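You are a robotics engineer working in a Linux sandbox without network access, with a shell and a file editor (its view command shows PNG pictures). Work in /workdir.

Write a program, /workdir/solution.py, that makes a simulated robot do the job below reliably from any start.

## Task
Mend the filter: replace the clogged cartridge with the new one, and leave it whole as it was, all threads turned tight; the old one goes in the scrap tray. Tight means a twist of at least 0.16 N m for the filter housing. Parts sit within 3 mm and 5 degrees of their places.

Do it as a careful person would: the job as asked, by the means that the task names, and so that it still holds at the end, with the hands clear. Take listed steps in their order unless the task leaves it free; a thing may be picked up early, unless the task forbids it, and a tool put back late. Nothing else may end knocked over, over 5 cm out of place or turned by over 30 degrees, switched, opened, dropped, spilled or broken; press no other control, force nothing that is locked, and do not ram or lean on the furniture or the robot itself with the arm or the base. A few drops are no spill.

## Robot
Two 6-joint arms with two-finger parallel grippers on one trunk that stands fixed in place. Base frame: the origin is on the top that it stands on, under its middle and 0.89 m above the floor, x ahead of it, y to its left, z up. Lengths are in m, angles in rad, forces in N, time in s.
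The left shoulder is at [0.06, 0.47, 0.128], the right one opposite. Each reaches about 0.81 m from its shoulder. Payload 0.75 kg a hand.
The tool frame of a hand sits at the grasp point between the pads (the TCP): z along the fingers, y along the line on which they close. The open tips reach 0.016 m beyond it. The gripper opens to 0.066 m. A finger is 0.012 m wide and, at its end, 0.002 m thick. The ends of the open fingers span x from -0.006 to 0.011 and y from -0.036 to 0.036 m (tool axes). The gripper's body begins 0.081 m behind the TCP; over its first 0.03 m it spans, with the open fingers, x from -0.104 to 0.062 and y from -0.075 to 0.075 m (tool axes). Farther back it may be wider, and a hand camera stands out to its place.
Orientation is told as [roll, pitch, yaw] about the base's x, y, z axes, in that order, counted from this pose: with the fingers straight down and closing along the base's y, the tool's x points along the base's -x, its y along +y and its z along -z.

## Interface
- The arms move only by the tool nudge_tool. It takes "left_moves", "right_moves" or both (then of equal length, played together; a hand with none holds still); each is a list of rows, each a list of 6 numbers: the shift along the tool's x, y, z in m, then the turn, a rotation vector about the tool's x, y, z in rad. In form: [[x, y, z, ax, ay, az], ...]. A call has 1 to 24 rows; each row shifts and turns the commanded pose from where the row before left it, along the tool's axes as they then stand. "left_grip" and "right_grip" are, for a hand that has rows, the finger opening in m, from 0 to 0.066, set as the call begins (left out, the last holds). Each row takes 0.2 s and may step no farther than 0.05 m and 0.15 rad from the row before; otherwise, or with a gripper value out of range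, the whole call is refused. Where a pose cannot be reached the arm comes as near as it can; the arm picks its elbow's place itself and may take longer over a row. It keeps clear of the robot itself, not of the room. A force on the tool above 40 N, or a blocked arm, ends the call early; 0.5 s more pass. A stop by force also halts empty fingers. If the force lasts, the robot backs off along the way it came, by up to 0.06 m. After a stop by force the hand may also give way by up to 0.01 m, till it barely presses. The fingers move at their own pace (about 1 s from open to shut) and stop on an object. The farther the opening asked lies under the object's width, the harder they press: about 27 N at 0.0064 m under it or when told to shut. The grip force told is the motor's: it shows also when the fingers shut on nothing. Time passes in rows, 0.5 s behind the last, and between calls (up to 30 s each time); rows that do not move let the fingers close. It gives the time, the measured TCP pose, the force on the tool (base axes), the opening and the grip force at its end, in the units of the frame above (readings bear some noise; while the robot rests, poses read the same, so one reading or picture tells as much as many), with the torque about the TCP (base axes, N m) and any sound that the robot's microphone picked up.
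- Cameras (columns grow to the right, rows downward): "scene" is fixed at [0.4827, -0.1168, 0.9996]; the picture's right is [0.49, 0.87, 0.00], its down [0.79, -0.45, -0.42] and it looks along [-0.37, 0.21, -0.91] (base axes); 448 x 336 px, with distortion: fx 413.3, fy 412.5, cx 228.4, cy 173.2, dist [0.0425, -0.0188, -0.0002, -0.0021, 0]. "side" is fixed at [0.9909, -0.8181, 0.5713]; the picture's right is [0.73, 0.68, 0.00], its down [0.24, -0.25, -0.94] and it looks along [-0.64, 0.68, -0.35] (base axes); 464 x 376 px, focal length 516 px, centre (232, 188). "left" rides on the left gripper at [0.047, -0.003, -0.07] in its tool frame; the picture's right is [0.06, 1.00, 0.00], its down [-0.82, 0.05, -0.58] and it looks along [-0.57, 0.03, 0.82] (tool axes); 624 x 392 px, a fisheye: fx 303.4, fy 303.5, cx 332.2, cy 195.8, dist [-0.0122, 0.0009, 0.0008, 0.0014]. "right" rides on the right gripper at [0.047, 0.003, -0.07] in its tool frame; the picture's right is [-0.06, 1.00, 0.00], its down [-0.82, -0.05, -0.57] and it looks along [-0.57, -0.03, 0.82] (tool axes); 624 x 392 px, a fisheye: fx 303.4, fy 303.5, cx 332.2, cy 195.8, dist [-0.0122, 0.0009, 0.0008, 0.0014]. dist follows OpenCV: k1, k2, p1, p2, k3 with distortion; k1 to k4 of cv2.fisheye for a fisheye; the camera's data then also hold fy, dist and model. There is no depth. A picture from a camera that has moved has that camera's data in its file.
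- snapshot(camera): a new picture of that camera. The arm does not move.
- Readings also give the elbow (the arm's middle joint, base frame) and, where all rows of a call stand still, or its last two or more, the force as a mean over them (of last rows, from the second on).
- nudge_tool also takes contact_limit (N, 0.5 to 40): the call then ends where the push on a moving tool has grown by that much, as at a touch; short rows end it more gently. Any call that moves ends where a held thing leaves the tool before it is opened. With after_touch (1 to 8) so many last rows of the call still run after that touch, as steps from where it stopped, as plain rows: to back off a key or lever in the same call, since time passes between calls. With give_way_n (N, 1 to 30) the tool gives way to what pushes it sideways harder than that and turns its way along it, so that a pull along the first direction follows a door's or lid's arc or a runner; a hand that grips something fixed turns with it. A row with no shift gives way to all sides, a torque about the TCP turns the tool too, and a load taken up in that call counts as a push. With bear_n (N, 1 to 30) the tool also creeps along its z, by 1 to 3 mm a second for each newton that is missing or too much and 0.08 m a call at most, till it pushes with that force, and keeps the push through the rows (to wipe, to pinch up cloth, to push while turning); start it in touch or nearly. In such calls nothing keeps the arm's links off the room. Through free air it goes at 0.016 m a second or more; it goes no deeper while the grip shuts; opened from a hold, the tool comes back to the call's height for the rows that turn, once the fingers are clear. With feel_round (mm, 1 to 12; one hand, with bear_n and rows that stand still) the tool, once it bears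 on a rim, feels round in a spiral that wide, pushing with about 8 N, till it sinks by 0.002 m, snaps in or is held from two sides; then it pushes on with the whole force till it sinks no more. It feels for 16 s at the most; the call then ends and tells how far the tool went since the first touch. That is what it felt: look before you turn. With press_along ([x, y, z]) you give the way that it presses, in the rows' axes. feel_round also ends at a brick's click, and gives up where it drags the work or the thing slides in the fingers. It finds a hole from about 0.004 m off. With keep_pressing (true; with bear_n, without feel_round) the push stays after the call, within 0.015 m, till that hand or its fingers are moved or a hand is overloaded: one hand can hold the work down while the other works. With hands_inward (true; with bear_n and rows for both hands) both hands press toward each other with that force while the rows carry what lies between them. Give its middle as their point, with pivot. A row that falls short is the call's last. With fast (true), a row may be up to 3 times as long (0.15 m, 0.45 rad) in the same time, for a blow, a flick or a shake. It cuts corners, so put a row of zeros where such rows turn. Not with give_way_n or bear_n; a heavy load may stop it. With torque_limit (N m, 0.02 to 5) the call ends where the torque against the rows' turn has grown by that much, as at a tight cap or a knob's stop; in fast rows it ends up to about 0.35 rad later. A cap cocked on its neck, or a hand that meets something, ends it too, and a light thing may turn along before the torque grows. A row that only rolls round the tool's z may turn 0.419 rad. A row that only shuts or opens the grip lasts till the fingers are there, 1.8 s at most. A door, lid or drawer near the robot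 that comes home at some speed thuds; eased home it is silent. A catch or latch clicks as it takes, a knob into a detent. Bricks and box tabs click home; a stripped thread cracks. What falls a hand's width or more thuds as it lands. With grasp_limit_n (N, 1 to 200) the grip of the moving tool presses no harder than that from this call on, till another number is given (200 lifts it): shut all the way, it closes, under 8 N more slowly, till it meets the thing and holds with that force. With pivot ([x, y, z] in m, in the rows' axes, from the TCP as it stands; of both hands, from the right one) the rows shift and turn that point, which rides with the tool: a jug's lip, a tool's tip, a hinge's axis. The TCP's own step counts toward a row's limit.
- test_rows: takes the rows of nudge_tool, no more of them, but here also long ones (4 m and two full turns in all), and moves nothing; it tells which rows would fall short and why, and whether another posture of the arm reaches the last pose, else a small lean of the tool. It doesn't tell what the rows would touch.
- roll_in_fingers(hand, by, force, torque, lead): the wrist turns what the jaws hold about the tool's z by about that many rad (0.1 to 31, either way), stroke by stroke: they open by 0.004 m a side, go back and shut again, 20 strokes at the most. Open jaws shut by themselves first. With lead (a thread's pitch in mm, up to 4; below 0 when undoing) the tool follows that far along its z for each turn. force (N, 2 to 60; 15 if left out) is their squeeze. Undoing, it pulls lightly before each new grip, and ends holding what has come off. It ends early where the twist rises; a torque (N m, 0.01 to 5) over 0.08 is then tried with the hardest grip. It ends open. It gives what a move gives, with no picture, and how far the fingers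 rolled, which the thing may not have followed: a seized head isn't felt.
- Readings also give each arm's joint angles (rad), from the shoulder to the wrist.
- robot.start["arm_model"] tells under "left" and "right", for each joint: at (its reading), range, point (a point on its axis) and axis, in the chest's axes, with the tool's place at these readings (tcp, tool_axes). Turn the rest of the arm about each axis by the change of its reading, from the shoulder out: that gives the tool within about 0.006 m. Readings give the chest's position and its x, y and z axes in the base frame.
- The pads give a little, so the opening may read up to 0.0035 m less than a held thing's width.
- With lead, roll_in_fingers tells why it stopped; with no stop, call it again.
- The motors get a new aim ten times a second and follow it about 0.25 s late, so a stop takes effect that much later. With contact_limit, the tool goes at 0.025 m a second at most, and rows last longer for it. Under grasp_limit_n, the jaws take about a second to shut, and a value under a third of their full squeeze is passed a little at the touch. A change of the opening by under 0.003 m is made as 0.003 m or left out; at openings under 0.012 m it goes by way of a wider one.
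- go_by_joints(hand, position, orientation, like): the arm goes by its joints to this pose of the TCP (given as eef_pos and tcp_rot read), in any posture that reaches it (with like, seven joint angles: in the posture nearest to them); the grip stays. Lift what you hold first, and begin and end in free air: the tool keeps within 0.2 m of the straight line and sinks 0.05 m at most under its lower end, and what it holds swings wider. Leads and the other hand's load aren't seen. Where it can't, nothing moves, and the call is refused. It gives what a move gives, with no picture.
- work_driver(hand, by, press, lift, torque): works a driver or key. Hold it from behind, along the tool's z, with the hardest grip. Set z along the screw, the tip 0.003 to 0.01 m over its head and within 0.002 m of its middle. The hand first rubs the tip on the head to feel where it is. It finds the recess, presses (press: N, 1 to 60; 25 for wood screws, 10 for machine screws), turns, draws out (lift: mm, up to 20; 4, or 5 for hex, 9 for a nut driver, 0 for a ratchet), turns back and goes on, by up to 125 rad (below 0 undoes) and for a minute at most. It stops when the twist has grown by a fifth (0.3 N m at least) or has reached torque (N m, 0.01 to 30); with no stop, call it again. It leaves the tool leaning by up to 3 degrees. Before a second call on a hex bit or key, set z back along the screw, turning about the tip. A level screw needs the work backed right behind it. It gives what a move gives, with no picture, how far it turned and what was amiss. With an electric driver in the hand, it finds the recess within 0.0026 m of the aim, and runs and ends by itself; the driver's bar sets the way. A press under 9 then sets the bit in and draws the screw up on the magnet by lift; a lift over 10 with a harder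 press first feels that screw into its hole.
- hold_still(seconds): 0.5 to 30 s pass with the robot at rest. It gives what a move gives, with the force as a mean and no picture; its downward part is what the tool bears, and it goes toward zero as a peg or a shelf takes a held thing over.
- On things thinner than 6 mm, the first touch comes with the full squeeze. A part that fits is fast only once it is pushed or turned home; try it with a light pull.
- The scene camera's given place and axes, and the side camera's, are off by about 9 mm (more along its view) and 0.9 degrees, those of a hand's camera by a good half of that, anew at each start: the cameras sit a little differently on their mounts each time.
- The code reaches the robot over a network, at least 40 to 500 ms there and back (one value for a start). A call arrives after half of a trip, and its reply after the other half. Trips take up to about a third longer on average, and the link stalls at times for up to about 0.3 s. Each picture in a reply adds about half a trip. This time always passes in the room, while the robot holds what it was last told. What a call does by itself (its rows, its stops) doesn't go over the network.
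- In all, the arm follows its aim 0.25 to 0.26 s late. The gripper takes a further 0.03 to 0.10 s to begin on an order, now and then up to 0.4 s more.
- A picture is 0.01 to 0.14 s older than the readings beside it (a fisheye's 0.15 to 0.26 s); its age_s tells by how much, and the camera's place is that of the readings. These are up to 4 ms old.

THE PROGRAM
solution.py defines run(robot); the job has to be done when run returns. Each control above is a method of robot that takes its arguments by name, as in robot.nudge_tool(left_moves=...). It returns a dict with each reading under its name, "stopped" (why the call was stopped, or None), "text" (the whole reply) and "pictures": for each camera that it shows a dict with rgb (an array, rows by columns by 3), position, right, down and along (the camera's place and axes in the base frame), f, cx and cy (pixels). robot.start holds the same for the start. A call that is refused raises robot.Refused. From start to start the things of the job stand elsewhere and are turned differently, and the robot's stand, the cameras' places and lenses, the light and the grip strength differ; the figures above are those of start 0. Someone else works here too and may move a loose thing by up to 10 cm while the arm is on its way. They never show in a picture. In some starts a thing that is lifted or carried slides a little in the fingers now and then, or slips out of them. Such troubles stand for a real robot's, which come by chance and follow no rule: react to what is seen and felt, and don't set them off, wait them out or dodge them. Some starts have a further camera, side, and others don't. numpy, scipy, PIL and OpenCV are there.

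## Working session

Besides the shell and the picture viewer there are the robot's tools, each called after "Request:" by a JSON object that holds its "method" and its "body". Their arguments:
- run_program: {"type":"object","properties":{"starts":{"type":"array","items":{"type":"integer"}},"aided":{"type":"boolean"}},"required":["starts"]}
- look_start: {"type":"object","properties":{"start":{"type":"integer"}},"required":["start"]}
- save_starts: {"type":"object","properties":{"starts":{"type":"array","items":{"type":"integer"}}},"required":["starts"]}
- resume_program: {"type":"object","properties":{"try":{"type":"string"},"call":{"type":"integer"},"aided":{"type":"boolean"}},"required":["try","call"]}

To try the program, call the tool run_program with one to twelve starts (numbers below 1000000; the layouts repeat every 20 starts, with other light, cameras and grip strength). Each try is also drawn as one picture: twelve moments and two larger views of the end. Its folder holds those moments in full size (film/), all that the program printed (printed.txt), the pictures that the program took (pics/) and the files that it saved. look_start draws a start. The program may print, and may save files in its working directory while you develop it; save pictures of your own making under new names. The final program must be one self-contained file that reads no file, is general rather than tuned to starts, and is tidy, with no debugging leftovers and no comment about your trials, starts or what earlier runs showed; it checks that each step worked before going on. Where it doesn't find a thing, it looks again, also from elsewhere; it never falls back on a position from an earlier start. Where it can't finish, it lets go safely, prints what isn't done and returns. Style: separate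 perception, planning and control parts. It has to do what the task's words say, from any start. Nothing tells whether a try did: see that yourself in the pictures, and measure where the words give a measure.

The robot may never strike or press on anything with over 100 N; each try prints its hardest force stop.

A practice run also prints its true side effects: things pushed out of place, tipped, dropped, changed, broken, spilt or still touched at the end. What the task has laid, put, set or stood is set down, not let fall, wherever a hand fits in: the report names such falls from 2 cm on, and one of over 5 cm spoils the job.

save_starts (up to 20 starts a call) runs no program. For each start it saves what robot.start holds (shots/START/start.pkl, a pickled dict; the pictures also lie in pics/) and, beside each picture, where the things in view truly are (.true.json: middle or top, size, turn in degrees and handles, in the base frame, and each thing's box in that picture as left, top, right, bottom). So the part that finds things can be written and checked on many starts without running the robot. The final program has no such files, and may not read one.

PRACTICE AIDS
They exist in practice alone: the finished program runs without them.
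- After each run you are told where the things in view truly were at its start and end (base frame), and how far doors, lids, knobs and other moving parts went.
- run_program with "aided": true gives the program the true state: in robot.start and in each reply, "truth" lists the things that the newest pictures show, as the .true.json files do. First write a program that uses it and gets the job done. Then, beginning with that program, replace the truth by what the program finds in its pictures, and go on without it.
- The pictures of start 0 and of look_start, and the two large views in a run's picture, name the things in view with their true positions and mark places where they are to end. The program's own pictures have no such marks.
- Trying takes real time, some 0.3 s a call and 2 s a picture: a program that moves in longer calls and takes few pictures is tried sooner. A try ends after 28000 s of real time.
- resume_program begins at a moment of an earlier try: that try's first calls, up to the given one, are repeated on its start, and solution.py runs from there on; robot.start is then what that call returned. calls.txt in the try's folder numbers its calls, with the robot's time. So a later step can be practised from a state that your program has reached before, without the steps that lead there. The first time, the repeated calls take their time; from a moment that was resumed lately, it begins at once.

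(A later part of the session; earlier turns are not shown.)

```bash
cd /workdir; for s in 5 6 8 16; do echo "=== $s"; awk '/===== dropped hous/,/===== dropped new/' runs/048_start$s/trace.txt | grep "take/grip\|stand_up/\|lower\|TROUBLE\|in fingers\|fit housing r0.0[02]\|contact_limit.*STOP\|take_lying.*contact_limit" | cut -c1-200 | sed -n 1,24p; done
```

```text
=== 5
!!!!! TROUBLE the housing can't be found
#161 t365 l take_lying/feel_down/go n34  {'contact_limit': 16} p [339.2, 9.4, 227.0] gap 65.8 Fz -4.4 Tz -0.00 STOP stopped in row 3 (left hand): the force on the tool changed by as much as was asked;
#165 t372 l take_lying/feel_down/go n34  {'contact_limit': 16} p [340.5, 11.7, 227.6] gap 65.8 Fz 2.9 Tz 0.03 STOP stopped in row 2 (left hand): the force on the tool changed by as much as was asked; 
#170 t389 l take_lying/feel_down/go n33  {'contact_limit': 16} p [338.9, 9.8, 36.6] gap 65.8 Fz 3.1 Tz -0.04  
#171 t391 l take_lying/take/grip n1 0  p [340.3, 8.9, 37.1] gap 38.7 Fz 3.7 Tz 0.06  
#172 t395 l stand_up/take_lying/go n20   p [340.9, 13.4, 246.4] foot [292.2, 132.4, 243.3] Fz -6.6 Tz 0.04  
#173 t397 l stand_up/take_lying/go n7   p [338.3, 11.6, 252.4] foot [272.6, 122.0, 246.8] Fz 2.8 Tz 0.08  
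#174 t399 l stand_up/feel_down/go n5   p [338.3, 11.3, 251.4] foot [272.6, 121.7, 245.6] Fz 2.8 Tz 0.06  
#175 t404 l stand_up/feel_down/go n22   p [329.2, 149.9, 251.7] foot [200.8, 149.6, 245.9] Fz 1.7 Tz 0.11  
#176 t405 l stand_up/feel_down/go n5   p [330.3, 146.1, 228.3] foot [201.8, 146.5, 223.5] Fz 1.8 Tz 0.08  
#178 t416 l stand_up/feel_down/go n34  {'contact_limit': 16} p [331.6, 146.0, 35.2] foot [203.2, 146.2, 30.1] Fz 10.3 Tz 0.18  
   pic36 fit housing r0.02 sup 0.23 top [333.7, 144.5, 30.8] d [-5.5, -1.5, 1.2] ax [57.3 -0.9] T [0.264, 0.15, 0.031] tilt 90 yaw -89.0 err [69.7, -5.5, -68.2]
#182 t422 l stand_up/release/go n8   p [333.2, 145.9, 75.6] gap 65.8 Fz -5.0 Tz -0.07  
!!!!! TROUBLE the housing can't be found
#216 t589 l take_lying/feel_down/go n33  {'contact_limit': 16} p [329.8, 144.8, 92.3] gap 65.8 Fz -1.8 Tz 0.09 STOP stopped in row 22 (left hand): the force on the tool changed by as much as was asked
#221 t607 l take_lying/feel_down/go n34  {'contact_limit': 16} p [332.1, 145.0, 34.3] gap 65.8 Fz 2.3 Tz -0.02  
#222 t608 l take_lying/take/grip n1 0  p [332.0, 145.0, 33.9] gap 38.7 Fz 5.6 Tz -0.01  
#223 t613 l stand_up/take_lying/go n21   p [330.8, 144.7, 249.0] foot [200.8, 143.8, 246.1] Fz -5.9 Tz 0.06  
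#224 t618 l stand_up/take_lying/go n19   p [328.8, 143.0, 247.2] foot [244.8, 242.3, 243.6] Fz 0.8 Tz -0.09  
#225 t619 l stand_up/feel_down/go n5   p [328.5, 143.0, 247.4] foot [244.5, 242.3, 244.1] Fz -6.1 Tz -0.06  
#226 t624 l stand_up/feel_down/go n19   p [329.9, 150.1, 250.2] foot [199.8, 150.0, 247.3] Fz 0.2 Tz 0.09  
#227 t625 l stand_up/feel_down/go n5   p [331.2, 148.1, 229.5] foot [201.1, 147.6, 225.8] Fz 2.3 Tz 0.08  
#229 t636 l stand_up/feel_down/go n34  {'contact_limit': 16} p [331.1, 146.4, 34.2] foot [201.1, 147.3, 29.8] Fz 6.4 Tz -0.07  
   pic43 fit housing r0.02 sup 0.29 top [336.0, 146.0, 30.1] d [-1.1, -0.4, -0.1] ax [57.3 -0.9] T [0.263, 0.152, 0.031] tilt 90 yaw -91.0 err [73.0, -6.0, -68.9]
=== 6
!!!!! TROUBLE the housing can't be found
#156 t388 l take_lying/feel_down/go n34  {'contact_limit': 16} p [492.0, 271.2, 224.7] gap 65.9 Fz 5.2 Tz 0.05 STOP stopped in row 3 (left hand): the force on the tool changed by as much as was asked;
#161 t405 l take_lying/feel_down/go n34  {'contact_limit': 16} p [493.7, 269.6, 42.6] gap 65.9 Fz 3.5 Tz -0.03  
#162 t407 l take_lying/take/grip n1 0  p [493.8, 269.7, 42.2] gap 39.1 Fz 5.5 Tz 0.00  
#163 t411 l stand_up/take_lying/go n20   p [485.6, 270.0, 252.8] foot [371.1, 204.8, 247.5] Fz -9.4 Tz 0.08  
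#164 t416 l stand_up/take_lying/go n20   p [490.0, 271.9, 251.5] foot [369.3, 324.8, 245.4] Fz -8.6 Tz -0.09  
#165 t418 l stand_up/feel_down/go n5   p [491.6, 272.2, 247.8] foot [370.9, 325.0, 241.3] Fz 3.0 Tz -0.08  
#166 t421 l stand_up/feel_down/go n12   p [366.3, 161.2, 247.7] foot [234.6, 161.9, 241.6] Fz 1.6 Tz 0.09  
#167 t423 l stand_up/feel_down/go n5   p [367.1, 164.7, 229.9] foot [235.4, 163.9, 224.5] Fz 3.0 Tz -0.09  
#169 t434 l stand_up/feel_down/go n34  {'contact_limit': 16} p [372.5, 162.1, 40.2] foot [240.8, 161.4, 32.9] Fz 8.6 Tz 0.04  
   pic38 fit housing r0.02 sup 0.26 top [374.7, 162.3, 29.5] d [-2.1, 0.3, 0.4] ax [57.3 -0. ] T [0.307, 0.17, 0.031] tilt 90 yaw 91.0 err [67.7, -7.7, -69.5]
#173 t440 l stand_up/release/go n8   p [371.5, 160.9, 74.9] gap 65.9 Fz -5.6 Tz 0.01  
!!!!! TROUBLE the housing can't be found
#207 t624 l take_lying/feel_down/go n33  {'contact_limit': 16} p [369.8, 160.2, 207.9] gap 65.9 Fz 0.0 Tz 0.02 STOP stopped in row 7 (left hand): the force on the tool changed by as much as was asked;
#212 t641 l take_lying/feel_down/go n34  {'contact_limit': 16} p [369.1, 159.2, 35.0] gap 65.9 Fz 3.1 Tz -0.06  
#213 t643 l take_lying/take/grip n1 0  p [369.8, 159.8, 34.9] gap 38.9 Fz 6.9 Tz -0.00  
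#214 t648 l stand_up/take_lying/go n21   p [365.6, 161.5, 248.2] foot [235.7, 161.0, 244.2] Fz -7.7 Tz -0.04  
#215 t652 l stand_up/take_lying/go n17   p [366.4, 160.2, 248.4] foot [273.1, 250.6, 244.5] Fz -6.1 Tz -0.08  
#216 t653 l stand_up/feel_down/go n5   p [366.2, 160.6, 250.4] foot [273.1, 251.2, 246.6] Fz -7.6 Tz -0.07  
#217 t658 l stand_up/feel_down/go n17   p [367.0, 162.8, 249.3] foot [237.1, 163.1, 244.9] Fz 3.1 Tz 0.11  
#218 t659 l stand_up/feel_down/go n5   p [367.0, 163.7, 229.8] foot [237.1, 163.7, 225.5] Fz 2.8 Tz 0.03  
#220 t670 l stand_up/feel_down/go n34  {'contact_limit': 16} p [370.6, 162.4, 34.9] foot [240.7, 161.1, 29.6] Fz 7.2 Tz -0.03  
   pic45 fit housing r0.02 sup 0.28 top [376.0, 162.9, 33.4] d [-0.7, 0.5, 1.6] ax [57.2 -0.9] T [0.308, 0.172, 0.031] tilt 90 yaw 90.0 err [68.0, -9.1, -65.6]
#224 t677 l stand_up/release/go n8   p [371.9, 159.5, 74.3] gap 65.9 Fz -5.1 Tz -0.06  
=== 8
!!!!! TROUBLE the housing can't be found
#178 t469 l take_lying/feel_down/go n33  {'contact_limit': 16} p [140.7, 28.0, 221.3] gap 66.1 Fz -5.8 Tz 0.07 STOP stopped in row 5 (left hand): the force on the tool changed by as much as was asked;
#183 t487 l take_lying/feel_down/go n34  {'contact_limit': 16} p [138.0, 28.9, 41.1] gap 66.1 Fz 3.4 Tz 0.04  
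#184 t489 l take_lying/take/grip n1 0  p [137.5, 28.6, 39.8] gap 38.8 Fz 4.8 Tz 0.05  
#185 t494 l stand_up/take_lying/go n20   p [138.5, 32.6, 250.0] foot [94.6, 153.2, 242.2] Fz -7.9 Tz 0.11  
#186 t496 l stand_up/take_lying/go n7   p [139.0, 29.3, 249.7] foot [115.5, 155.4, 240.3] Fz -8.9 Tz -0.10  
#187 t498 l stand_up/feel_down/go n5   p [139.1, 29.1, 249.8] foot [115.6, 155.2, 240.4] Fz -7.4 Tz -0.08  
#189 t505 l stand_up/feel_down/go n28   p [177.8, 91.0, 248.1] foot [49.5, 91.5, 239.7] Fz 2.1 Tz 0.06  
#190 t507 l stand_up/feel_down/go n5   p [180.3, 92.8, 228.5] foot [52.0, 92.5, 219.2] Fz -1.3 Tz 0.04  
#192 t519 l stand_up/feel_down/go n34  {'contact_limit': 16} p [178.9, 88.4, 39.1] foot [50.6, 89.1, 29.8] Fz 9.0 Tz 0.08  
   pic36 fit housing r0.02 sup 0.36 top [187.6, 87.9, 30.9] d [1.0, -0.3, 0.4] ax [57.3 -0.1] T [0.107, 0.086, 0.031] tilt 90 yaw -91.0 err [80.6, 1.9, -68.1]
#196 t526 l stand_up/release/go n8   p [177.6, 90.0, 76.3] gap 65.7 Fz -4.8 Tz 0.11  
!!!!! TROUBLE the housing can't be found
#231 t728 l take_lying/feel_down/go n34  {'contact_limit': 16} p [177.8, 87.8, 34.1] gap 65.7 Fz 2.8 Tz -0.10  
#232 t730 l take_lying/take/grip n1 0  p [177.4, 88.3, 33.4] gap 38.8 Fz 3.1 Tz 0.09  
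#233 t735 l stand_up/take_lying/go n21   p [177.8, 87.8, 248.0] foot [49.2, 88.5, 243.8] Fz -6.4 Tz 0.08  
#235 t742 l stand_up/take_lying/go n26   p [177.8, 86.2, 248.2] foot [142.4, 194.5, 188.5] Fz 1.6 Tz -0.11  
#237 t749 l pick_up_fallen/stand_up/go n25   p [124.8, 93.6, 249.9] foot [11.1, 92.7, 189.8] Fz 0.4 Tz 0.06  
#238 t754 l stand_up/carry/go n23   p [118.5, 91.5, 209.1] foot [121.4, 90.4, 80.5] Fz 0.7 Tz 0.10  
   pic43 fit housing r0.008 sup 0.35 top [125.4, 92.5, 177.3] d [1.1, 0.3, -1.0] ax [0.3 0.5] T [0.117, 0.09, 0.111] tilt 1 yaw -147.0 err [8.4, 2.5, -1.7]
   in fingers sup 0.34 top [121.7, 90.9, 152.9] ax [-57.1  -0.1]
#243 t766 l set_down/lower/go n10   p [123.5, 89.6, 127.1] foot [127.0, 89.5, -1.5] Fz 5.1 Tz 0.26  
   pic44 fit housing r0.02 sup 0.48 top [127.8, 89.0, 133.7] d [1.8, -0.7, -0.8] ax [ 1.2 -0.5] T [0.119, 0.087, 0.068] tilt 0 yaw -147.0 err [8.8, 2.0, -2.3]
   pic45 fit housing r0.02 sup 0.74 top [127.2, 89.2, 134.9] d [0.1, -0.3, -1.1] ax [-1.4  0. ] T [0.119, 0.087, 0.068] tilt 0 yaw -147.0 err [8.2, 2.2, -1.1]
=== 16
!!!!! TROUBLE the housing can't be found
#180 t420 r take_lying/feel_down/go n34  {'contact_limit': 16} p [-3.2, -291.5, 55.8] gap 66.0 Fz 4.6 Tz -0.07 STOP out of reach ["right joints allow a turn about the tool's z of: [0.0, -0.349]"]
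#185 t438 r take_lying/feel_down/go n34  {'contact_limit': 16} p [-9.7, -292.6, 30.5] gap 65.8 Fz 3.7 Tz 0.03  
#186 t440 r take_lying/take/grip n1 0  p [-9.1, -293.1, 29.3] gap 37.2 Fz 3.8 Tz 0.06  
#187 t445 r stand_up/take_lying/go n21   p [-9.5, -291.7, 249.3] foot [30.2, -170.5, 254.8] Fz -6.2 Tz -0.07  
#189 t455 r stand_up/take_lying/go n45   p [-8.6, -296.2, 249.0] foot [41.3, -413.5, 255.5] Fz -0.4 Tz -0.06  
#190 t457 r stand_up/feel_down/go n5   p [-8.6, -296.0, 249.3] foot [41.3, -413.3, 255.8] Fz -5.7 Tz -0.03  
#192 t465 r stand_up/feel_down/go n37   p [116.1, -139.0, 247.1] foot [-11.4, -139.0, 254.1] Fz -7.3 Tz -0.12  
#193 t467 r stand_up/feel_down/go n5   p [116.4, -139.1, 227.8] foot [-11.1, -138.8, 234.8] Fz 1.8 Tz -0.01  
#195 t477 r stand_up/feel_down/go n34  {'contact_limit': 16} p [113.9, -137.3, 32.5] foot [-13.6, -137.7, 39.0] Fz 2.9 Tz -0.08  
   pic42 fit housing r0.02 sup 0.17 top [130.4, -133.1, 29.2] d [8.4, 4.2, -0.0] ax [57.1  0.8] T [0.041, -0.132, 0.031] tilt 90 yaw -92.0 err [89.4, -1.1, -69.8]
#199 t484 r stand_up/release/go n8   p [112.4, -138.2, 70.6] gap 65.8 Fz -4.4 Tz -0.04  
!!!!! TROUBLE the housing can't be found
#234 t672 r take_lying/feel_down/go n34  {'contact_limit': 16} p [111.9, -128.0, 33.6] gap 65.8 Fz 3.3 Tz 0.09  
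#235 t674 r take_lying/take/grip n1 0  p [111.3, -128.4, 33.0] gap 38.7 Fz 5.2 Tz -0.02  
#236 t678 r stand_up/take_lying/go n21   p [113.4, -130.1, 248.7] foot [-15.3, -126.3, 249.5] Fz -7.3 Tz -0.07  
#238 t685 r stand_up/take_lying/go n29   p [111.4, -131.9, 248.7] foot [90.0, -246.7, 194.4] Fz -0.5 Tz 0.09  
#240 t692 r pick_up_fallen/stand_up/go n28   p [58.0, -141.4, 249.7] foot [-58.6, -142.7, 195.1] Fz 0.1 Tz -0.09  
#241 t698 r stand_up/carry/go n24   p [54.4, -139.4, 208.9] foot [55.8, -137.9, 80.2] Fz 0.5 Tz -0.08  
   pic49 fit housing r0.008 sup 0.26 top [74.6, -137.0, 175.3] d [14.4, 1.9, 0.1] ax [-0.1 -2.6] T [0.056, -0.139, 0.111] tilt 3 yaw -83.0 err [18.6, 2.0, -3.7]
   in fingers sup 0.21 top [52.8, -139.0, 154.9] ax [-57.1   0.4]
#246 t707 r set_down/lower/go n9   p [57.5, -139.2, 126.2] foot [61.0, -138.8, -2.5] Fz 4.4 Tz -0.20  
   pic50 fit housing r0.02 sup 0.32 top [65.5, -136.4, 131.7] d [5.2, 2.8, -1.8] ax [-0.1  0.1] T [0.06, -0.137, 0.068] tilt 0 yaw -81.0 err [5.5, 0.6, -4.3]
   pic51 fit housing r0.02 sup 0.73 top [69.4, -137.6, 130.8] d [8.4, 1.2, -5.2] ax [-1.2  0.5] T [0.06, -0.137, 0.068] tilt 0 yaw -81.0 err [9.4, -0.6, -5.2]
```

```bash
cd /workdir; echo "=== 6"; awk '/===== dropped new/,0' runs/048_start6/trace.txt | grep "lying new" | cut -c1-170 | sed -n '1,8p'; grep -n "^#62[0-9]\|^#63[0-9]\|^#64[0-5]" runs/048_start6/trace.txt | cut -c1-210;  echo "=== 9"; awk '/===== dropped hous/,0' runs/048_start9/trace.txt | grep "fit housing r0.04\|lying hous" | cut -c1-170 | sed -n '1,12p'; grep  "^#5[12][0-9]\|^#53[0-3]" runs/048_start9/trace.txt | cut -c1-210; echo "=== 2"; awk '/===== dropped hous/,/===== dropped new/' runs/048_start2/trace.txt | grep "lying hous\|take/grip\|TROUBLE\|STOP" | cut -c1-190
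```

```text
=== 6
   pic74 lying new cartridge sup 0.34 flipped 0.30 top [230.6, 39.9, 86.2] axis [0.63 0.25 0.73] ([-0.412, -0.269, -0.869], 90, 'err', [609.5, 295.6, 916.8])
   pic75 lying new cartridge sup 0.44 flipped 0.48 top [199.7, 21.9, 96.7] axis [ 0.52 -0.53  0.67] ([-0.412, -0.269, -0.869], 90, 'err', [584.4, 318.6, 930.4])
   pic76 lying new cartridge sup 0.44 flipped 0.21 top [219.6, -9.3, 94.6] axis [ 0.4  -0.46  0.79] ([-0.412, -0.269, -0.869], 90, 'err', [610.6, 283.7, 921.9])
   pic77 lying new cartridge sup 0.30 flipped 0.29 top [162.7, -334.5, 94.7] axis [-0.31  0.71  0.63] ([-0.412, -0.269, -0.869], 90, 'err', [591.0, -102.8, 930.5])
   pic78 lying new cartridge sup 0.35 flipped 0.17 top [196.7, 96.0, 65.3] axis [0.03 0.69 0.72] ([-0.412, -0.269, -0.869], 90, 'err', [606.9, 328.8, 896.3])
   pic79 lying new cartridge sup 0.27 flipped 0.17 top [221.8, 74.6, 94.4] axis [0.37 0.49 0.79] ([-0.412, -0.269, -0.869], 90, 'err', [614.2, 318.1, 921.9])
   pic80 lying new cartridge sup 0.44 flipped 0.29 top [182.9, 97.6, 69.2] axis [-0.1   0.69  0.71] ([-0.412, -0.269, -0.869], 90, 'err', [600.0, 330.2, 900.8])
   pic86 lying new cartridge sup 0.32 flipped 0.28 top [229.2, 40.0, 95.7] axis [0.66 0.26 0.71] ([-0.412, -0.269, -0.869], 90, 'err', [606.7, 295.1, 927.6])
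621:#620 t2669 r find_lying/feel_down/go n6   p [176.5, -8.8, 249.8] gap 65.7 Fz -7.0 Tz -0.07  
622:#622 t2678 r find_lying/feel_down/go n39   p [219.6, 52.0, 246.2] gap 65.7 Fz 0.4 Tz 0.12  
623:#623 t2680 r find_lying/feel_down/go n8   p [217.4, 52.4, 232.0] gap 65.7 Fz -7.5 Tz 0.04  
624:#624 t2682 r find_lying/feel_down/go n18  {'contact_limit': 16} p [217.8, 54.5, 225.7] gap 65.7 Fz 5.9 Tz 0.08 STOP stopped in row 2 (right hand): the force on the tool changed by as much as was asked; the 
626:#626 t2703 r take_lying/feel_down/go n6   p [217.6, 52.0, 250.6] gap 65.7 Fz 1.2 Tz 0.10  
627:#627 t2706 r take_lying/feel_down/go n14   p [140.6, 21.1, 253.5] gap 65.7 Fz -6.8 Tz 0.06  
628:#628 t2708 r take_lying/feel_down/go n6   p [138.9, 22.8, 226.9] gap 65.7 Fz 4.8 Tz 0.11  
629:#630 t2716 r take_lying/feel_down/go n25  {'contact_limit': 16} p [138.6, 24.9, 93.6] gap 65.7 Fz 1.7 Tz 0.06  
630:#631 t2718 r take_lying/take/grip n1 0  p [137.9, 24.8, 91.9] gap 0.0 Fz 2.5 Tz -0.05  
632:#632 t2719 l attempt/free_hands/grip n1 0.066  p [306.3, 424.6, 329.1] gap 65.8 Fz 0.3 Tz -0.02  
633:#633 t2720 l attempt/free_hands/go n4   p [306.3, 424.6, 329.1] gap 65.8 Fz -0.1 Tz 0.01  
634:#634 t2723 r let_go/release/grip n1 0.066  p [138.0, 23.9, 91.2] gap 65.9 Fz -0.9 Tz 0.02  
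635:#635 t2725 r let_go/release/go n8   p [137.9, 24.8, 127.8] gap 65.9 Fz -5.1 Tz -0.06  
636:#636 t2726 r attempt/free_hands/grip n1 0.066  p [137.9, 24.9, 128.2] gap 65.9 Fz -4.9 Tz -0.06  
637:#637 t2729 r attempt/free_hands/go n10   p [137.1, 24.1, 251.5] gap 65.9 Fz 2.4 Tz 0.07  
638:#638 t2730 l rest/travel/go n5   p [300.1, 421.3, 329.7] gap 65.8 Fz 4.9 Tz 0.09  
639:#639 t2735 r rest/travel/go n53   p [186.4, -114.3, 280.2] gap 65.9 Fz 3.5 Tz 0.05 STOP out of reach ["right joints allow a turn about the tool's z of: [6.109, 0.0]"]
641:#640 t2736 l attempt/free_hands/grip n1 0.066  p [299.6, 421.2, 329.3] gap 65.8 Fz 3.9 Tz 0.11  
642:#641 t2737 l attempt/free_hands/go n4   p [299.4, 421.3, 329.0] gap 65.8 Fz 2.3 Tz 0.05  
643:#642 t2738 r attempt/free_hands/grip n1 0.066  p [186.4, -114.7, 280.2] gap 65.9 Fz 1.3 Tz 0.06  
644:#643 t2740 r attempt/free_hands/go n4   p [186.5, -115.1, 280.3] gap 65.9 Fz 1.9 Tz 0.10  
645:#644 t2742 l rest/travel/go n5   p [300.1, 421.0, 330.4] gap 65.8 Fz -2.9 Tz 0.10  
646:#645 t2743 r rest/travel/go n38   p [187.7, -116.7, 280.4] gap 65.9 Fz -4.2 Tz -0.07 STOP out of reach ["right joints allow a turn about the tool's z of: [6.109, 0.0]"]
=== 9
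   pic30 fit housing r0.04 sup 0.16 top [290.0, -102.2, 125.4] d [42.2, 18.3, -10.6] ax [ 0.1 -0.2] T [1.13, 0.068, -0.859] tilt 90 yaw 93.0 err [-840.0, -170.2, 916.4]
   pic31 fit housing r0.04 sup 0.14 top [281.7, -108.2, 145.2] d [33.9, 12.3, 9.2] ax [ 0.  -0.1] T [1.13, 0.068, -0.859] tilt 90 yaw 93.0 err [-848.3, -176.2, 936.2]
   pic32 fit housing r0.04 sup 0.17 top [213.0, -117.4, 144.3] d [-34.7, 3.1, 8.3] ax [-0.  0.] T [1.13, 0.068, -0.859] tilt 90 yaw 93.0 err [-917.0, -185.4, 935.3]
   pic33 fit housing r0.04 sup 0.22 top [271.8, -149.0, 140.0] d [24.0, -28.5, 4.0] ax [0.3 0.4] T [1.13, 0.068, -0.859] tilt 90 yaw 93.0 err [-858.2, -217.0, 931.0]
   pic34 fit housing r0.04 sup 0.13 top [286.1, -129.5, 144.8] d [38.4, -9.0, 8.8] ax [-0.   0.3] T [1.13, 0.068, -0.859] tilt 90 yaw 93.0 err [-843.9, -197.5, 935.8]
   pic35 lying housing sup 0.40 flipped 0.14 top [153.2, -34.1, 28.0] axis [ 0.51 -0.86 -0.01] ([1.13, 0.068, -0.859], 90, 'err', [-1011.2, -43.4, 887.6])
   pic36 lying housing sup 0.40 flipped 0.28 top [120.2, -19.7, 27.7] axis [-0.8 -0.6  0. ] ([1.13, 0.068, -0.859], 90, 'err', [-955.5, -46.8, 886.6])
   pic37 lying housing sup 0.33 flipped 0.19 top [95.5, 136.5, 41.8] axis [ 0.64  0.77 -0.06] ([1.13, 0.068, -0.859], 90, 'err', [-1077.7, 16.1, 904.8])
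   pic38 lying housing sup 0.53 flipped 0.13 top [205.7, -193.9, 53.6] axis [ 0.2   0.97 -0.11] ([1.13, 0.068, -0.859], 90, 'err', [-938.2, -328.1, 919.8])
   pic39 lying housing sup 0.35 flipped 0.10 top [201.5, -177.4, 25.1] axis [0.24 0.97 0.11] ([1.13, 0.068, -0.859], 90, 'err', [-944.5, -311.1, 876.8])
   pic40 lying housing sup 0.31 flipped 0.04 top [153.3, -9.3, 108.3] axis [-0.76  0.2   0.62] ([1.13, 0.068, -0.859], 90, 'err', [-925.0, -90.6, 925.1])
   pic41 lying housing sup 0.30 flipped 0.04 top [144.8, -24.3, 31.3] axis [ 0.11 -0.99  0.  ] ([1.13, 0.068, -0.859], 90, 'err', [-992.8, -24.7, 890.3])
#510 t2139 r find_lying/feel_down/go n14   p [155.9, -250.6, 252.1] gap 66.1 Fz -3.7 Tz -0.13  
#511 t2140 r find_lying/feel_down/go n5   p [156.8, -252.6, 228.3] gap 66.1 Fz 2.8 Tz 0.13  
#512 t2142 r find_lying/feel_down/go n5  {'contact_limit': 16} p [158.0, -253.8, 228.4] gap 66.1 Fz 3.0 Tz 0.09  
#514 t2160 r find_lying/feel_down/go n5   p [158.8, -253.3, 252.4] gap 66.1 Fz -4.1 Tz 0.06  
#515 t2162 r find_lying/feel_down/go n7   p [218.3, -291.6, 248.0] gap 66.1 Fz -4.5 Tz 0.12  
#516 t2163 r find_lying/feel_down/go n5   p [215.9, -290.4, 233.7] gap 66.1 Fz 2.9 Tz -0.02  
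#517 t2165 r find_lying/feel_down/go n6  {'contact_limit': 16} p [218.0, -290.3, 223.4] gap 66.1 Fz 2.1 Tz 0.12  
#519 t2182 r find_lying/feel_down/go n6   p [218.4, -290.9, 249.6] gap 66.1 Fz -4.3 Tz 0.07  
#521 t2191 r find_lying/feel_down/go n37   p [217.8, -313.4, 250.4] gap 66.1 Fz 3.5 Tz 0.11  
#522 t2192 r find_lying/feel_down/go n5   p [218.2, -308.5, 230.2] gap 66.1 Fz 4.0 Tz 0.11  
#523 t2194 r find_lying/feel_down/go n5  {'contact_limit': 16} p [217.4, -310.7, 224.8] gap 66.1 Fz 3.7 Tz -0.05  
#525 t2211 r take_lying/feel_down/go n6   p [217.4, -311.8, 250.1] gap 66.1 Fz -4.6 Tz 0.04  
#527 t2219 r take_lying/feel_down/go n53   p [175.3, -349.0, 250.6] gap 66.1 Fz 3.8 Tz 0.12 STOP out of reach ["right joints allow a turn about the tool's z of: [6.109, 0.0]"]
#528 t2220 l attempt/free_hands/grip n1 0.066  p [303.3, 421.9, 330.4] gap 66.1 Fz 0.5 Tz 0.00  
#529 t2222 l attempt/free_hands/go n4   p [303.3, 421.9, 330.4] gap 66.1 Fz -0.4 Tz 0.01  
#530 t2222 r attempt/free_hands/grip n1 0.066  p [175.1, -349.1, 250.2] gap 66.1 Fz 3.6 Tz 0.12  
#531 t2224 r attempt/free_hands/go n4   p [175.0, -348.9, 249.4] gap 66.1 Fz 2.7 Tz 0.10  
#532 t2226 l rest/travel/go n5   p [298.9, 420.8, 329.4] gap 66.1 Fz 4.3 Tz 0.10  
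#533 t2228 r rest/travel/go n48   p [174.6, -346.4, 249.5] gap 66.1 Fz -2.3 Tz 0.08 STOP out of reach ["right joints allow a turn about the tool's z of: [6.109, 0.0]"]
=== 2
!!!!! TROUBLE the housing can't be found
   pic34 lying housing sup 0.39 flipped 0.17 top [464.8, 48.6, 30.1] axis [0.67 0.74 0.  ] ([0.266, 0.096, 0.056], 127, 'err', [153.3, -97.9, -26.1])
   pic35 lying housing sup 0.74 flipped 0.35 top [201.4, 81.8, 122.1] axis [-0.71 -0.32  0.63] ([0.266, 0.096, 0.056], 127, 'err', [-16.2, 7.5, 23.6])
   pic36 lying housing sup 0.44 flipped 0.14 top [183.1, 188.4, 25.5] axis [-0.9  -0.45  0.01] ([0.266, 0.096, 0.056], 127, 'err', [-22.0, 122.7, -31.3])
   pic37 lying housing sup 0.31 flipped 0.07 top [208.8, 26.0, 15.7] axis [0.94 0.35 0.01] ([0.266, 0.096, 0.056], 127, 'err', [-120.8, -93.9, -41.0])
   pic38 lying housing sup 0.47 flipped 0.09 top [217.0, 57.9, 127.6] axis [-0.62 -0.35  0.7 ] ([0.266, 0.096, 0.056], 127, 'err', [-6.6, -14.3, 24.1])
   pic39 lying housing sup 0.45 flipped 0.13 top [217.3, 56.6, 125.9] axis [-0.62 -0.36  0.69] ([0.266, 0.096, 0.056], 127, 'err', [-6.2, -14.9, 22.7])
   pic40 lying housing sup 0.31 flipped 0.09 top [203.0, 170.6, 35.9] axis [-0.11 -0.99 -0.02] ([0.266, 0.096, 0.056], 127, 'err', [-55.5, 142.2, -18.5])
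#183 t425 l find_lying/feel_down/go n8  {'contact_limit': 16} p [394.1, 22.7, 227.0] gap 65.5 Fz -3.2 Tz 0.02 STOP stopped in row 5 (left hand): the force on the tool changed by as much as w
   pic41 lying housing sup 0.35 flipped 0.07 top [498.4, 59.0, 126.0] axis [0.64 0.32 0.69] ([0.266, 0.096, 0.056], 127, 'err', [188.7, -59.0, 22.8])
!!!!! TROUBLE the housing can't be found
   pic47 lying housing sup 0.37 flipped 0.20 top [464.4, 48.5, 30.4] axis [ 0.67  0.74 -0.  ] ([0.266, 0.096, 0.056], 127, 'err', [152.7, -97.8, -25.4])
   pic48 lying housing sup 0.73 flipped 0.40 top [197.8, 85.6, 124.8] axis [-0.71 -0.31  0.63] ([0.266, 0.096, 0.056], 127, 'err', [-19.6, 10.7, 26.1])
   pic49 lying housing sup 0.38 flipped 0.06 top [294.4, 164.1, 130.9] axis [-0.54 -0.51  0.67] ([0.266, 0.096, 0.056], 127, 'err', [65.3, 102.5, 29.3])
   pic50 lying housing sup 0.38 flipped 0.18 top [25.4, 7.0, 36.0] axis [-1.   -0.09 -0.  ] ([0.266, 0.096, 0.056], 127, 'err', [-172.8, -83.1, -19.7])
   pic51 lying housing sup 0.44 flipped 0.12 top [216.2, 59.3, 128.4] axis [-0.63 -0.34  0.7 ] ([0.266, 0.096, 0.056], 127, 'err', [-6.9, -13.4, 25.1])
   pic52 lying housing sup 0.27 flipped 0.15 top [273.0, 224.7, 31.0] axis [-0.48  0.88 -0.08] ([0.266, 0.096, 0.056], 127, 'err', [39.5, 69.2, -19.9])
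   pic53 lying housing sup 0.31 flipped 0.10 top [25.2, 14.0, 117.7] axis [-0.76 -0.01  0.65] ([0.266, 0.096, 0.056], 127, 'err', [-189.0, -81.5, 17.6])
#233 t668 l find_lying/feel_down/go n9  {'contact_limit': 16} p [392.6, 20.7, 231.1] gap 65.5 Fz -1.4 Tz -0.04 STOP stopped in row 2 (left hand): the force on the tool changed by as much as 
   pic54 lying housing sup 0.35 flipped 0.12 top [455.2, 2.9, 21.2] axis [ 0.97 -0.25 -0.02] ([0.266, 0.096, 0.056], 127, 'err', [123.4, -76.1, -33.4])
!!!!! TROUBLE the housing can't be found
   pic60 lying housing sup 0.39 flipped 0.35 top [-13.5, -13.1, 34.8] axis [-0.    1.   -0.01] ([0.266, 0.096, 0.056], 127, 'err', [-279.2, -177.1, -20.8])
   pic61 lying housing sup 0.73 flipped 0.41 top [201.8, 81.5, 121.9] axis [-0.71 -0.32  0.63] ([0.266, 0.096, 0.056], 127, 'err', [-15.8, 7.1, 23.4])
   pic62 lying housing sup 0.45 flipped 0.18 top [136.9, 279.1, 29.1] axis [-0.89 -0.46  0.07] ([0.266, 0.096, 0.056], 127, 'err', [-68.9, 214.3, -31.5])
   pic63 lying housing sup 0.34 flipped 0.07 top [216.4, 12.6, 42.3] axis [1.   0.05 0.05] ([0.266, 0.096, 0.056], 127, 'err', [-117.4, -86.9, -17.3])
   pic64 lying housing sup 0.42 flipped 0.21 top [229.6, 18.1, 23.0] axis [-0.66 -0.75  0.01] ([0.266, 0.096, 0.056], 127, 'err', [8.4, -26.7, -33.4])
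   pic65 lying housing sup 0.36 flipped 0.10 top [129.8, 276.7, 28.2] axis [-0.89 -0.45 -0.01] ([0.266, 0.096, 0.056], 127, 'err', [-75.5, 211.3, -27.4])
   pic66 lying housing sup 0.31 flipped 0.11 top [-15.4, -147.4, 138.8] axis [ 0.06 -0.76  0.64] ([0.266, 0.096, 0.056], 127, 'err', [-285.7, -191.6, 39.0])
   pic67 lying housing sup 0.27 flipped 0.10 top [221.4, 102.0, 43.8] axis [0.55 0.83 0.01] ([0.266, 0.096, 0.056], 127, 'err', [-82.2, -50.7, -12.6])
!!!!! TROUBLE the housing can't be found
   pic73 lying housing sup 0.40 flipped 0.34 top [-13.5, -13.3, 35.6] axis [-0.    1.   -0.01] ([0.266, 0.096, 0.056], 127, 'err', [-279.3, -177.3, -19.5])
   pic74 lying housing sup 0.74 flipped 0.41 top [197.2, 86.3, 125.2] axis [-0.71 -0.31  0.63] ([0.266, 0.096, 0.056], 127, 'err', [-20.2, 11.3, 26.6])
   pic75 lying housing sup 0.47 flipped 0.14 top [179.7, 184.5, 15.2] axis [-0.9  -0.43  0.08] ([0.266, 0.096, 0.056], 127, 'err', [-25.2, 117.8, -46.2])
   pic76 lying housing sup 0.31 flipped 0.18 top [70.2, -62.3, 134.1] axis [-0.64 -0.36  0.68] ([0.266, 0.096, 0.056], 127, 'err', [-152.3, -134.1, 31.8])
   pic77 lying housing sup 0.43 flipped 0.13 top [215.3, 60.9, 130.6] axis [-0.63 -0.33  0.7 ] ([0.266, 0.096, 0.056], 127, 'err', [-7.6, -12.7, 27.0])
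   pic78 lying housing sup 0.34 flipped 0.04 top [187.3, 167.3, 17.1] axis [-0.67 -0.74 -0.03] ([0.266, 0.096, 0.056], 127, 'err', [-33.1, 121.7, -36.7])
   pic79 lying housing sup 0.30 flipped 0.16 top [9.4, -163.9, 55.5] axis [-0.02 -1.   -0.05] ([0.266, 0.096, 0.056], 127, 'err', [-255.1, -192.0, 2.6])
#332 t1134 l spot/travel/go n6   p [18.5, -83.1, 240.6] gap 65.5 Fz -1.7 Tz 0.03 STOP out of reach ["left joints allow a turn about the tool's z of: [0.0, -4.538]"]
!!!!! TROUBLE the left arm was stopped: out of reach
#334 t1135 l attempt/free_hands/go n5   p [18.7, -83.0, 242.5] gap 65.5 Fz -4.2 Tz 0.11 STOP out of reach ["left joints allow a turn about the tool's z of: [0.0, -4.538]"]
!!!!! TROUBLE the housing can't be found
   pic85 lying housing sup 0.40 flipped 0.33 top [-13.5, -13.2, 35.4] axis [-0.    1.   -0.01] ([0.266, 0.096, 0.056], 127, 'err', [-279.3, -177.2, -19.9])
   pic86 lying housing sup 0.74 flipped 0.41 top [197.2, 86.4, 125.3] axis [-0.71 -0.31  0.63] ([0.266, 0.096, 0.056], 127, 'err', [-20.2, 11.3, 26.6])
   pic87 lying housing sup 0.41 flipped 0.36 top [181.3, 3.4, 32.2] axis [-0.52 -0.86 -0.02] ([0.266, 0.096, 0.056], 127, 'err', [-49.7, -34.3, -22.7])
   pic88 lying housing sup 0.32 flipped 0.23 top [19.3, 16.6, 28.0] axis [-0.95  0.31  0.01] ([0.266, 0.096, 0.056], 127, 'err', [-182.1, -100.6, -28.7])
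   pic89 lying housing sup 0.47 flipped 0.10 top [215.3, 59.5, 128.4] axis [-0.64 -0.34  0.69] ([0.266, 0.096, 0.056], 127, 'err', [-7.4, -13.5, 25.3])
   pic90 lying housing sup 0.49 flipped 0.13 top [221.4, 51.1, 118.4] axis [-0.61 -0.4   0.68] ([0.266, 0.096, 0.056], 127, 'err', [-2.9, -17.7, 16.1])
#383 t1364 l take_lying/take/grip n1 0  p [228.6, 53.0, 116.4] gap 0.0 Fz 2.2 Tz -0.03  
!!!!! TROUBLE the fingers have missed the housing
   pic91 lying housing sup 0.84 flipped 0.18 top [300.5, 164.7, 29.6] axis [0.97 0.24 0.09] ([0.215, 0.145, 0.031], 90, 'err', [19.8, 3.1, -7.7])
   pic92 lying housing sup 0.59 flipped 0.32 top [141.2, 133.9, 40.2] axis [-0.86 -0.5  -0.02] ([0.215, 0.145, 0.031], 90, 'err', [-15.0, 23.0, 10.7])
   pic93 lying housing sup 0.56 flipped 0.13 top [295.6, 156.2, 27.5] axis [0.97 0.24 0.06] ([0.215, 0.145, 0.031], 90, 'err', [14.7, -4.8, -7.8])
   pic94 lying housing sup 0.35 flipped 0.15 top [27.1, -1.6, 37.1] axis [-0.99 -0.11 -0.02] ([0.215, 0.145, 0.031], 90, 'err', [-120.3, -139.0, 7.2])
   pic95 lying housing sup 0.85 flipped 0.13 top [293.5, 155.4, 32.4] axis [0.97 0.25 0.01] ([0.215, 0.145, 0.031], 90, 'err', [12.8, -6.9, 0.4])
   pic96 lying housing sup 0.76 flipped 0.09 top [293.3, 154.2, 29.0] axis [ 0.97  0.24 -0.04] ([0.215, 0.145, 0.031], 90, 'err', [12.3, -6.8, 0.9])
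#422 t1564 l take_lying/take/grip n1 0  p [285.4, 149.2, 32.4] gap 39.2 Fz 1.5 Tz -0.01  
#447 t1619 l step/take/grip n1 0  p [121.4, 130.5, 134.7] gap 38.9 Fz -0.7 Tz 0.04  
#464 t1652 r take/grip n1 0  p [151.3, -269.4, 107.8] gap 40.3 Fz 4.3 Tz 0.06  
```

```bash
cd /workdir && ls && ls dev src && cat build.sh && wc -l src/*.py
```

```text
__pycache__
build.sh
dev
pics
runs
shots
solution.py
src
start0
v
dev:
ana1.py
base.py
cal.py
crop.py
ctl0.py
e1.py
e2.py
e3.py
e4.py
e5.py
e6.py
evalfit.py
exp_217.py
exp_432.py
exp_drop.py
exp_topple.py
exp_topple2.py
falsefit.py
fits.py
geo.py
land.py
lib.py
lyfit.py
lying.py
moved.py
mv.py
peek.py
prof.py
refit.py
sheet.py
show.py
solution_017.py
solution_020_dev.py
solution_030.py
solution_039.py
solution_043.py
src_019
src_022
src_039
src_043
t1.py
t_lying_reg.py
t_restart.py
t_slant.py
t_wide.py
t_wide2.py
tail.py
top.py
traytest.py

src:
a_head.py
b_see.py
c_arm.py
d_handle.py
e_job.py
#!/bin/bash
# build.sh [dev]
cd /workdir
cat src/[a-z]_*.py > solution.py
if [ "$1" = dev ]; then cat dev/tail.py $2 >> solution.py; fi
python3 -m py_compile solution.py && wc -l solution.py
   79 src/a_head.py
  397 src/b_see.py
  294 src/c_arm.py
  292 src/d_handle.py
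  350 src/e_job.py
 1412 total
```

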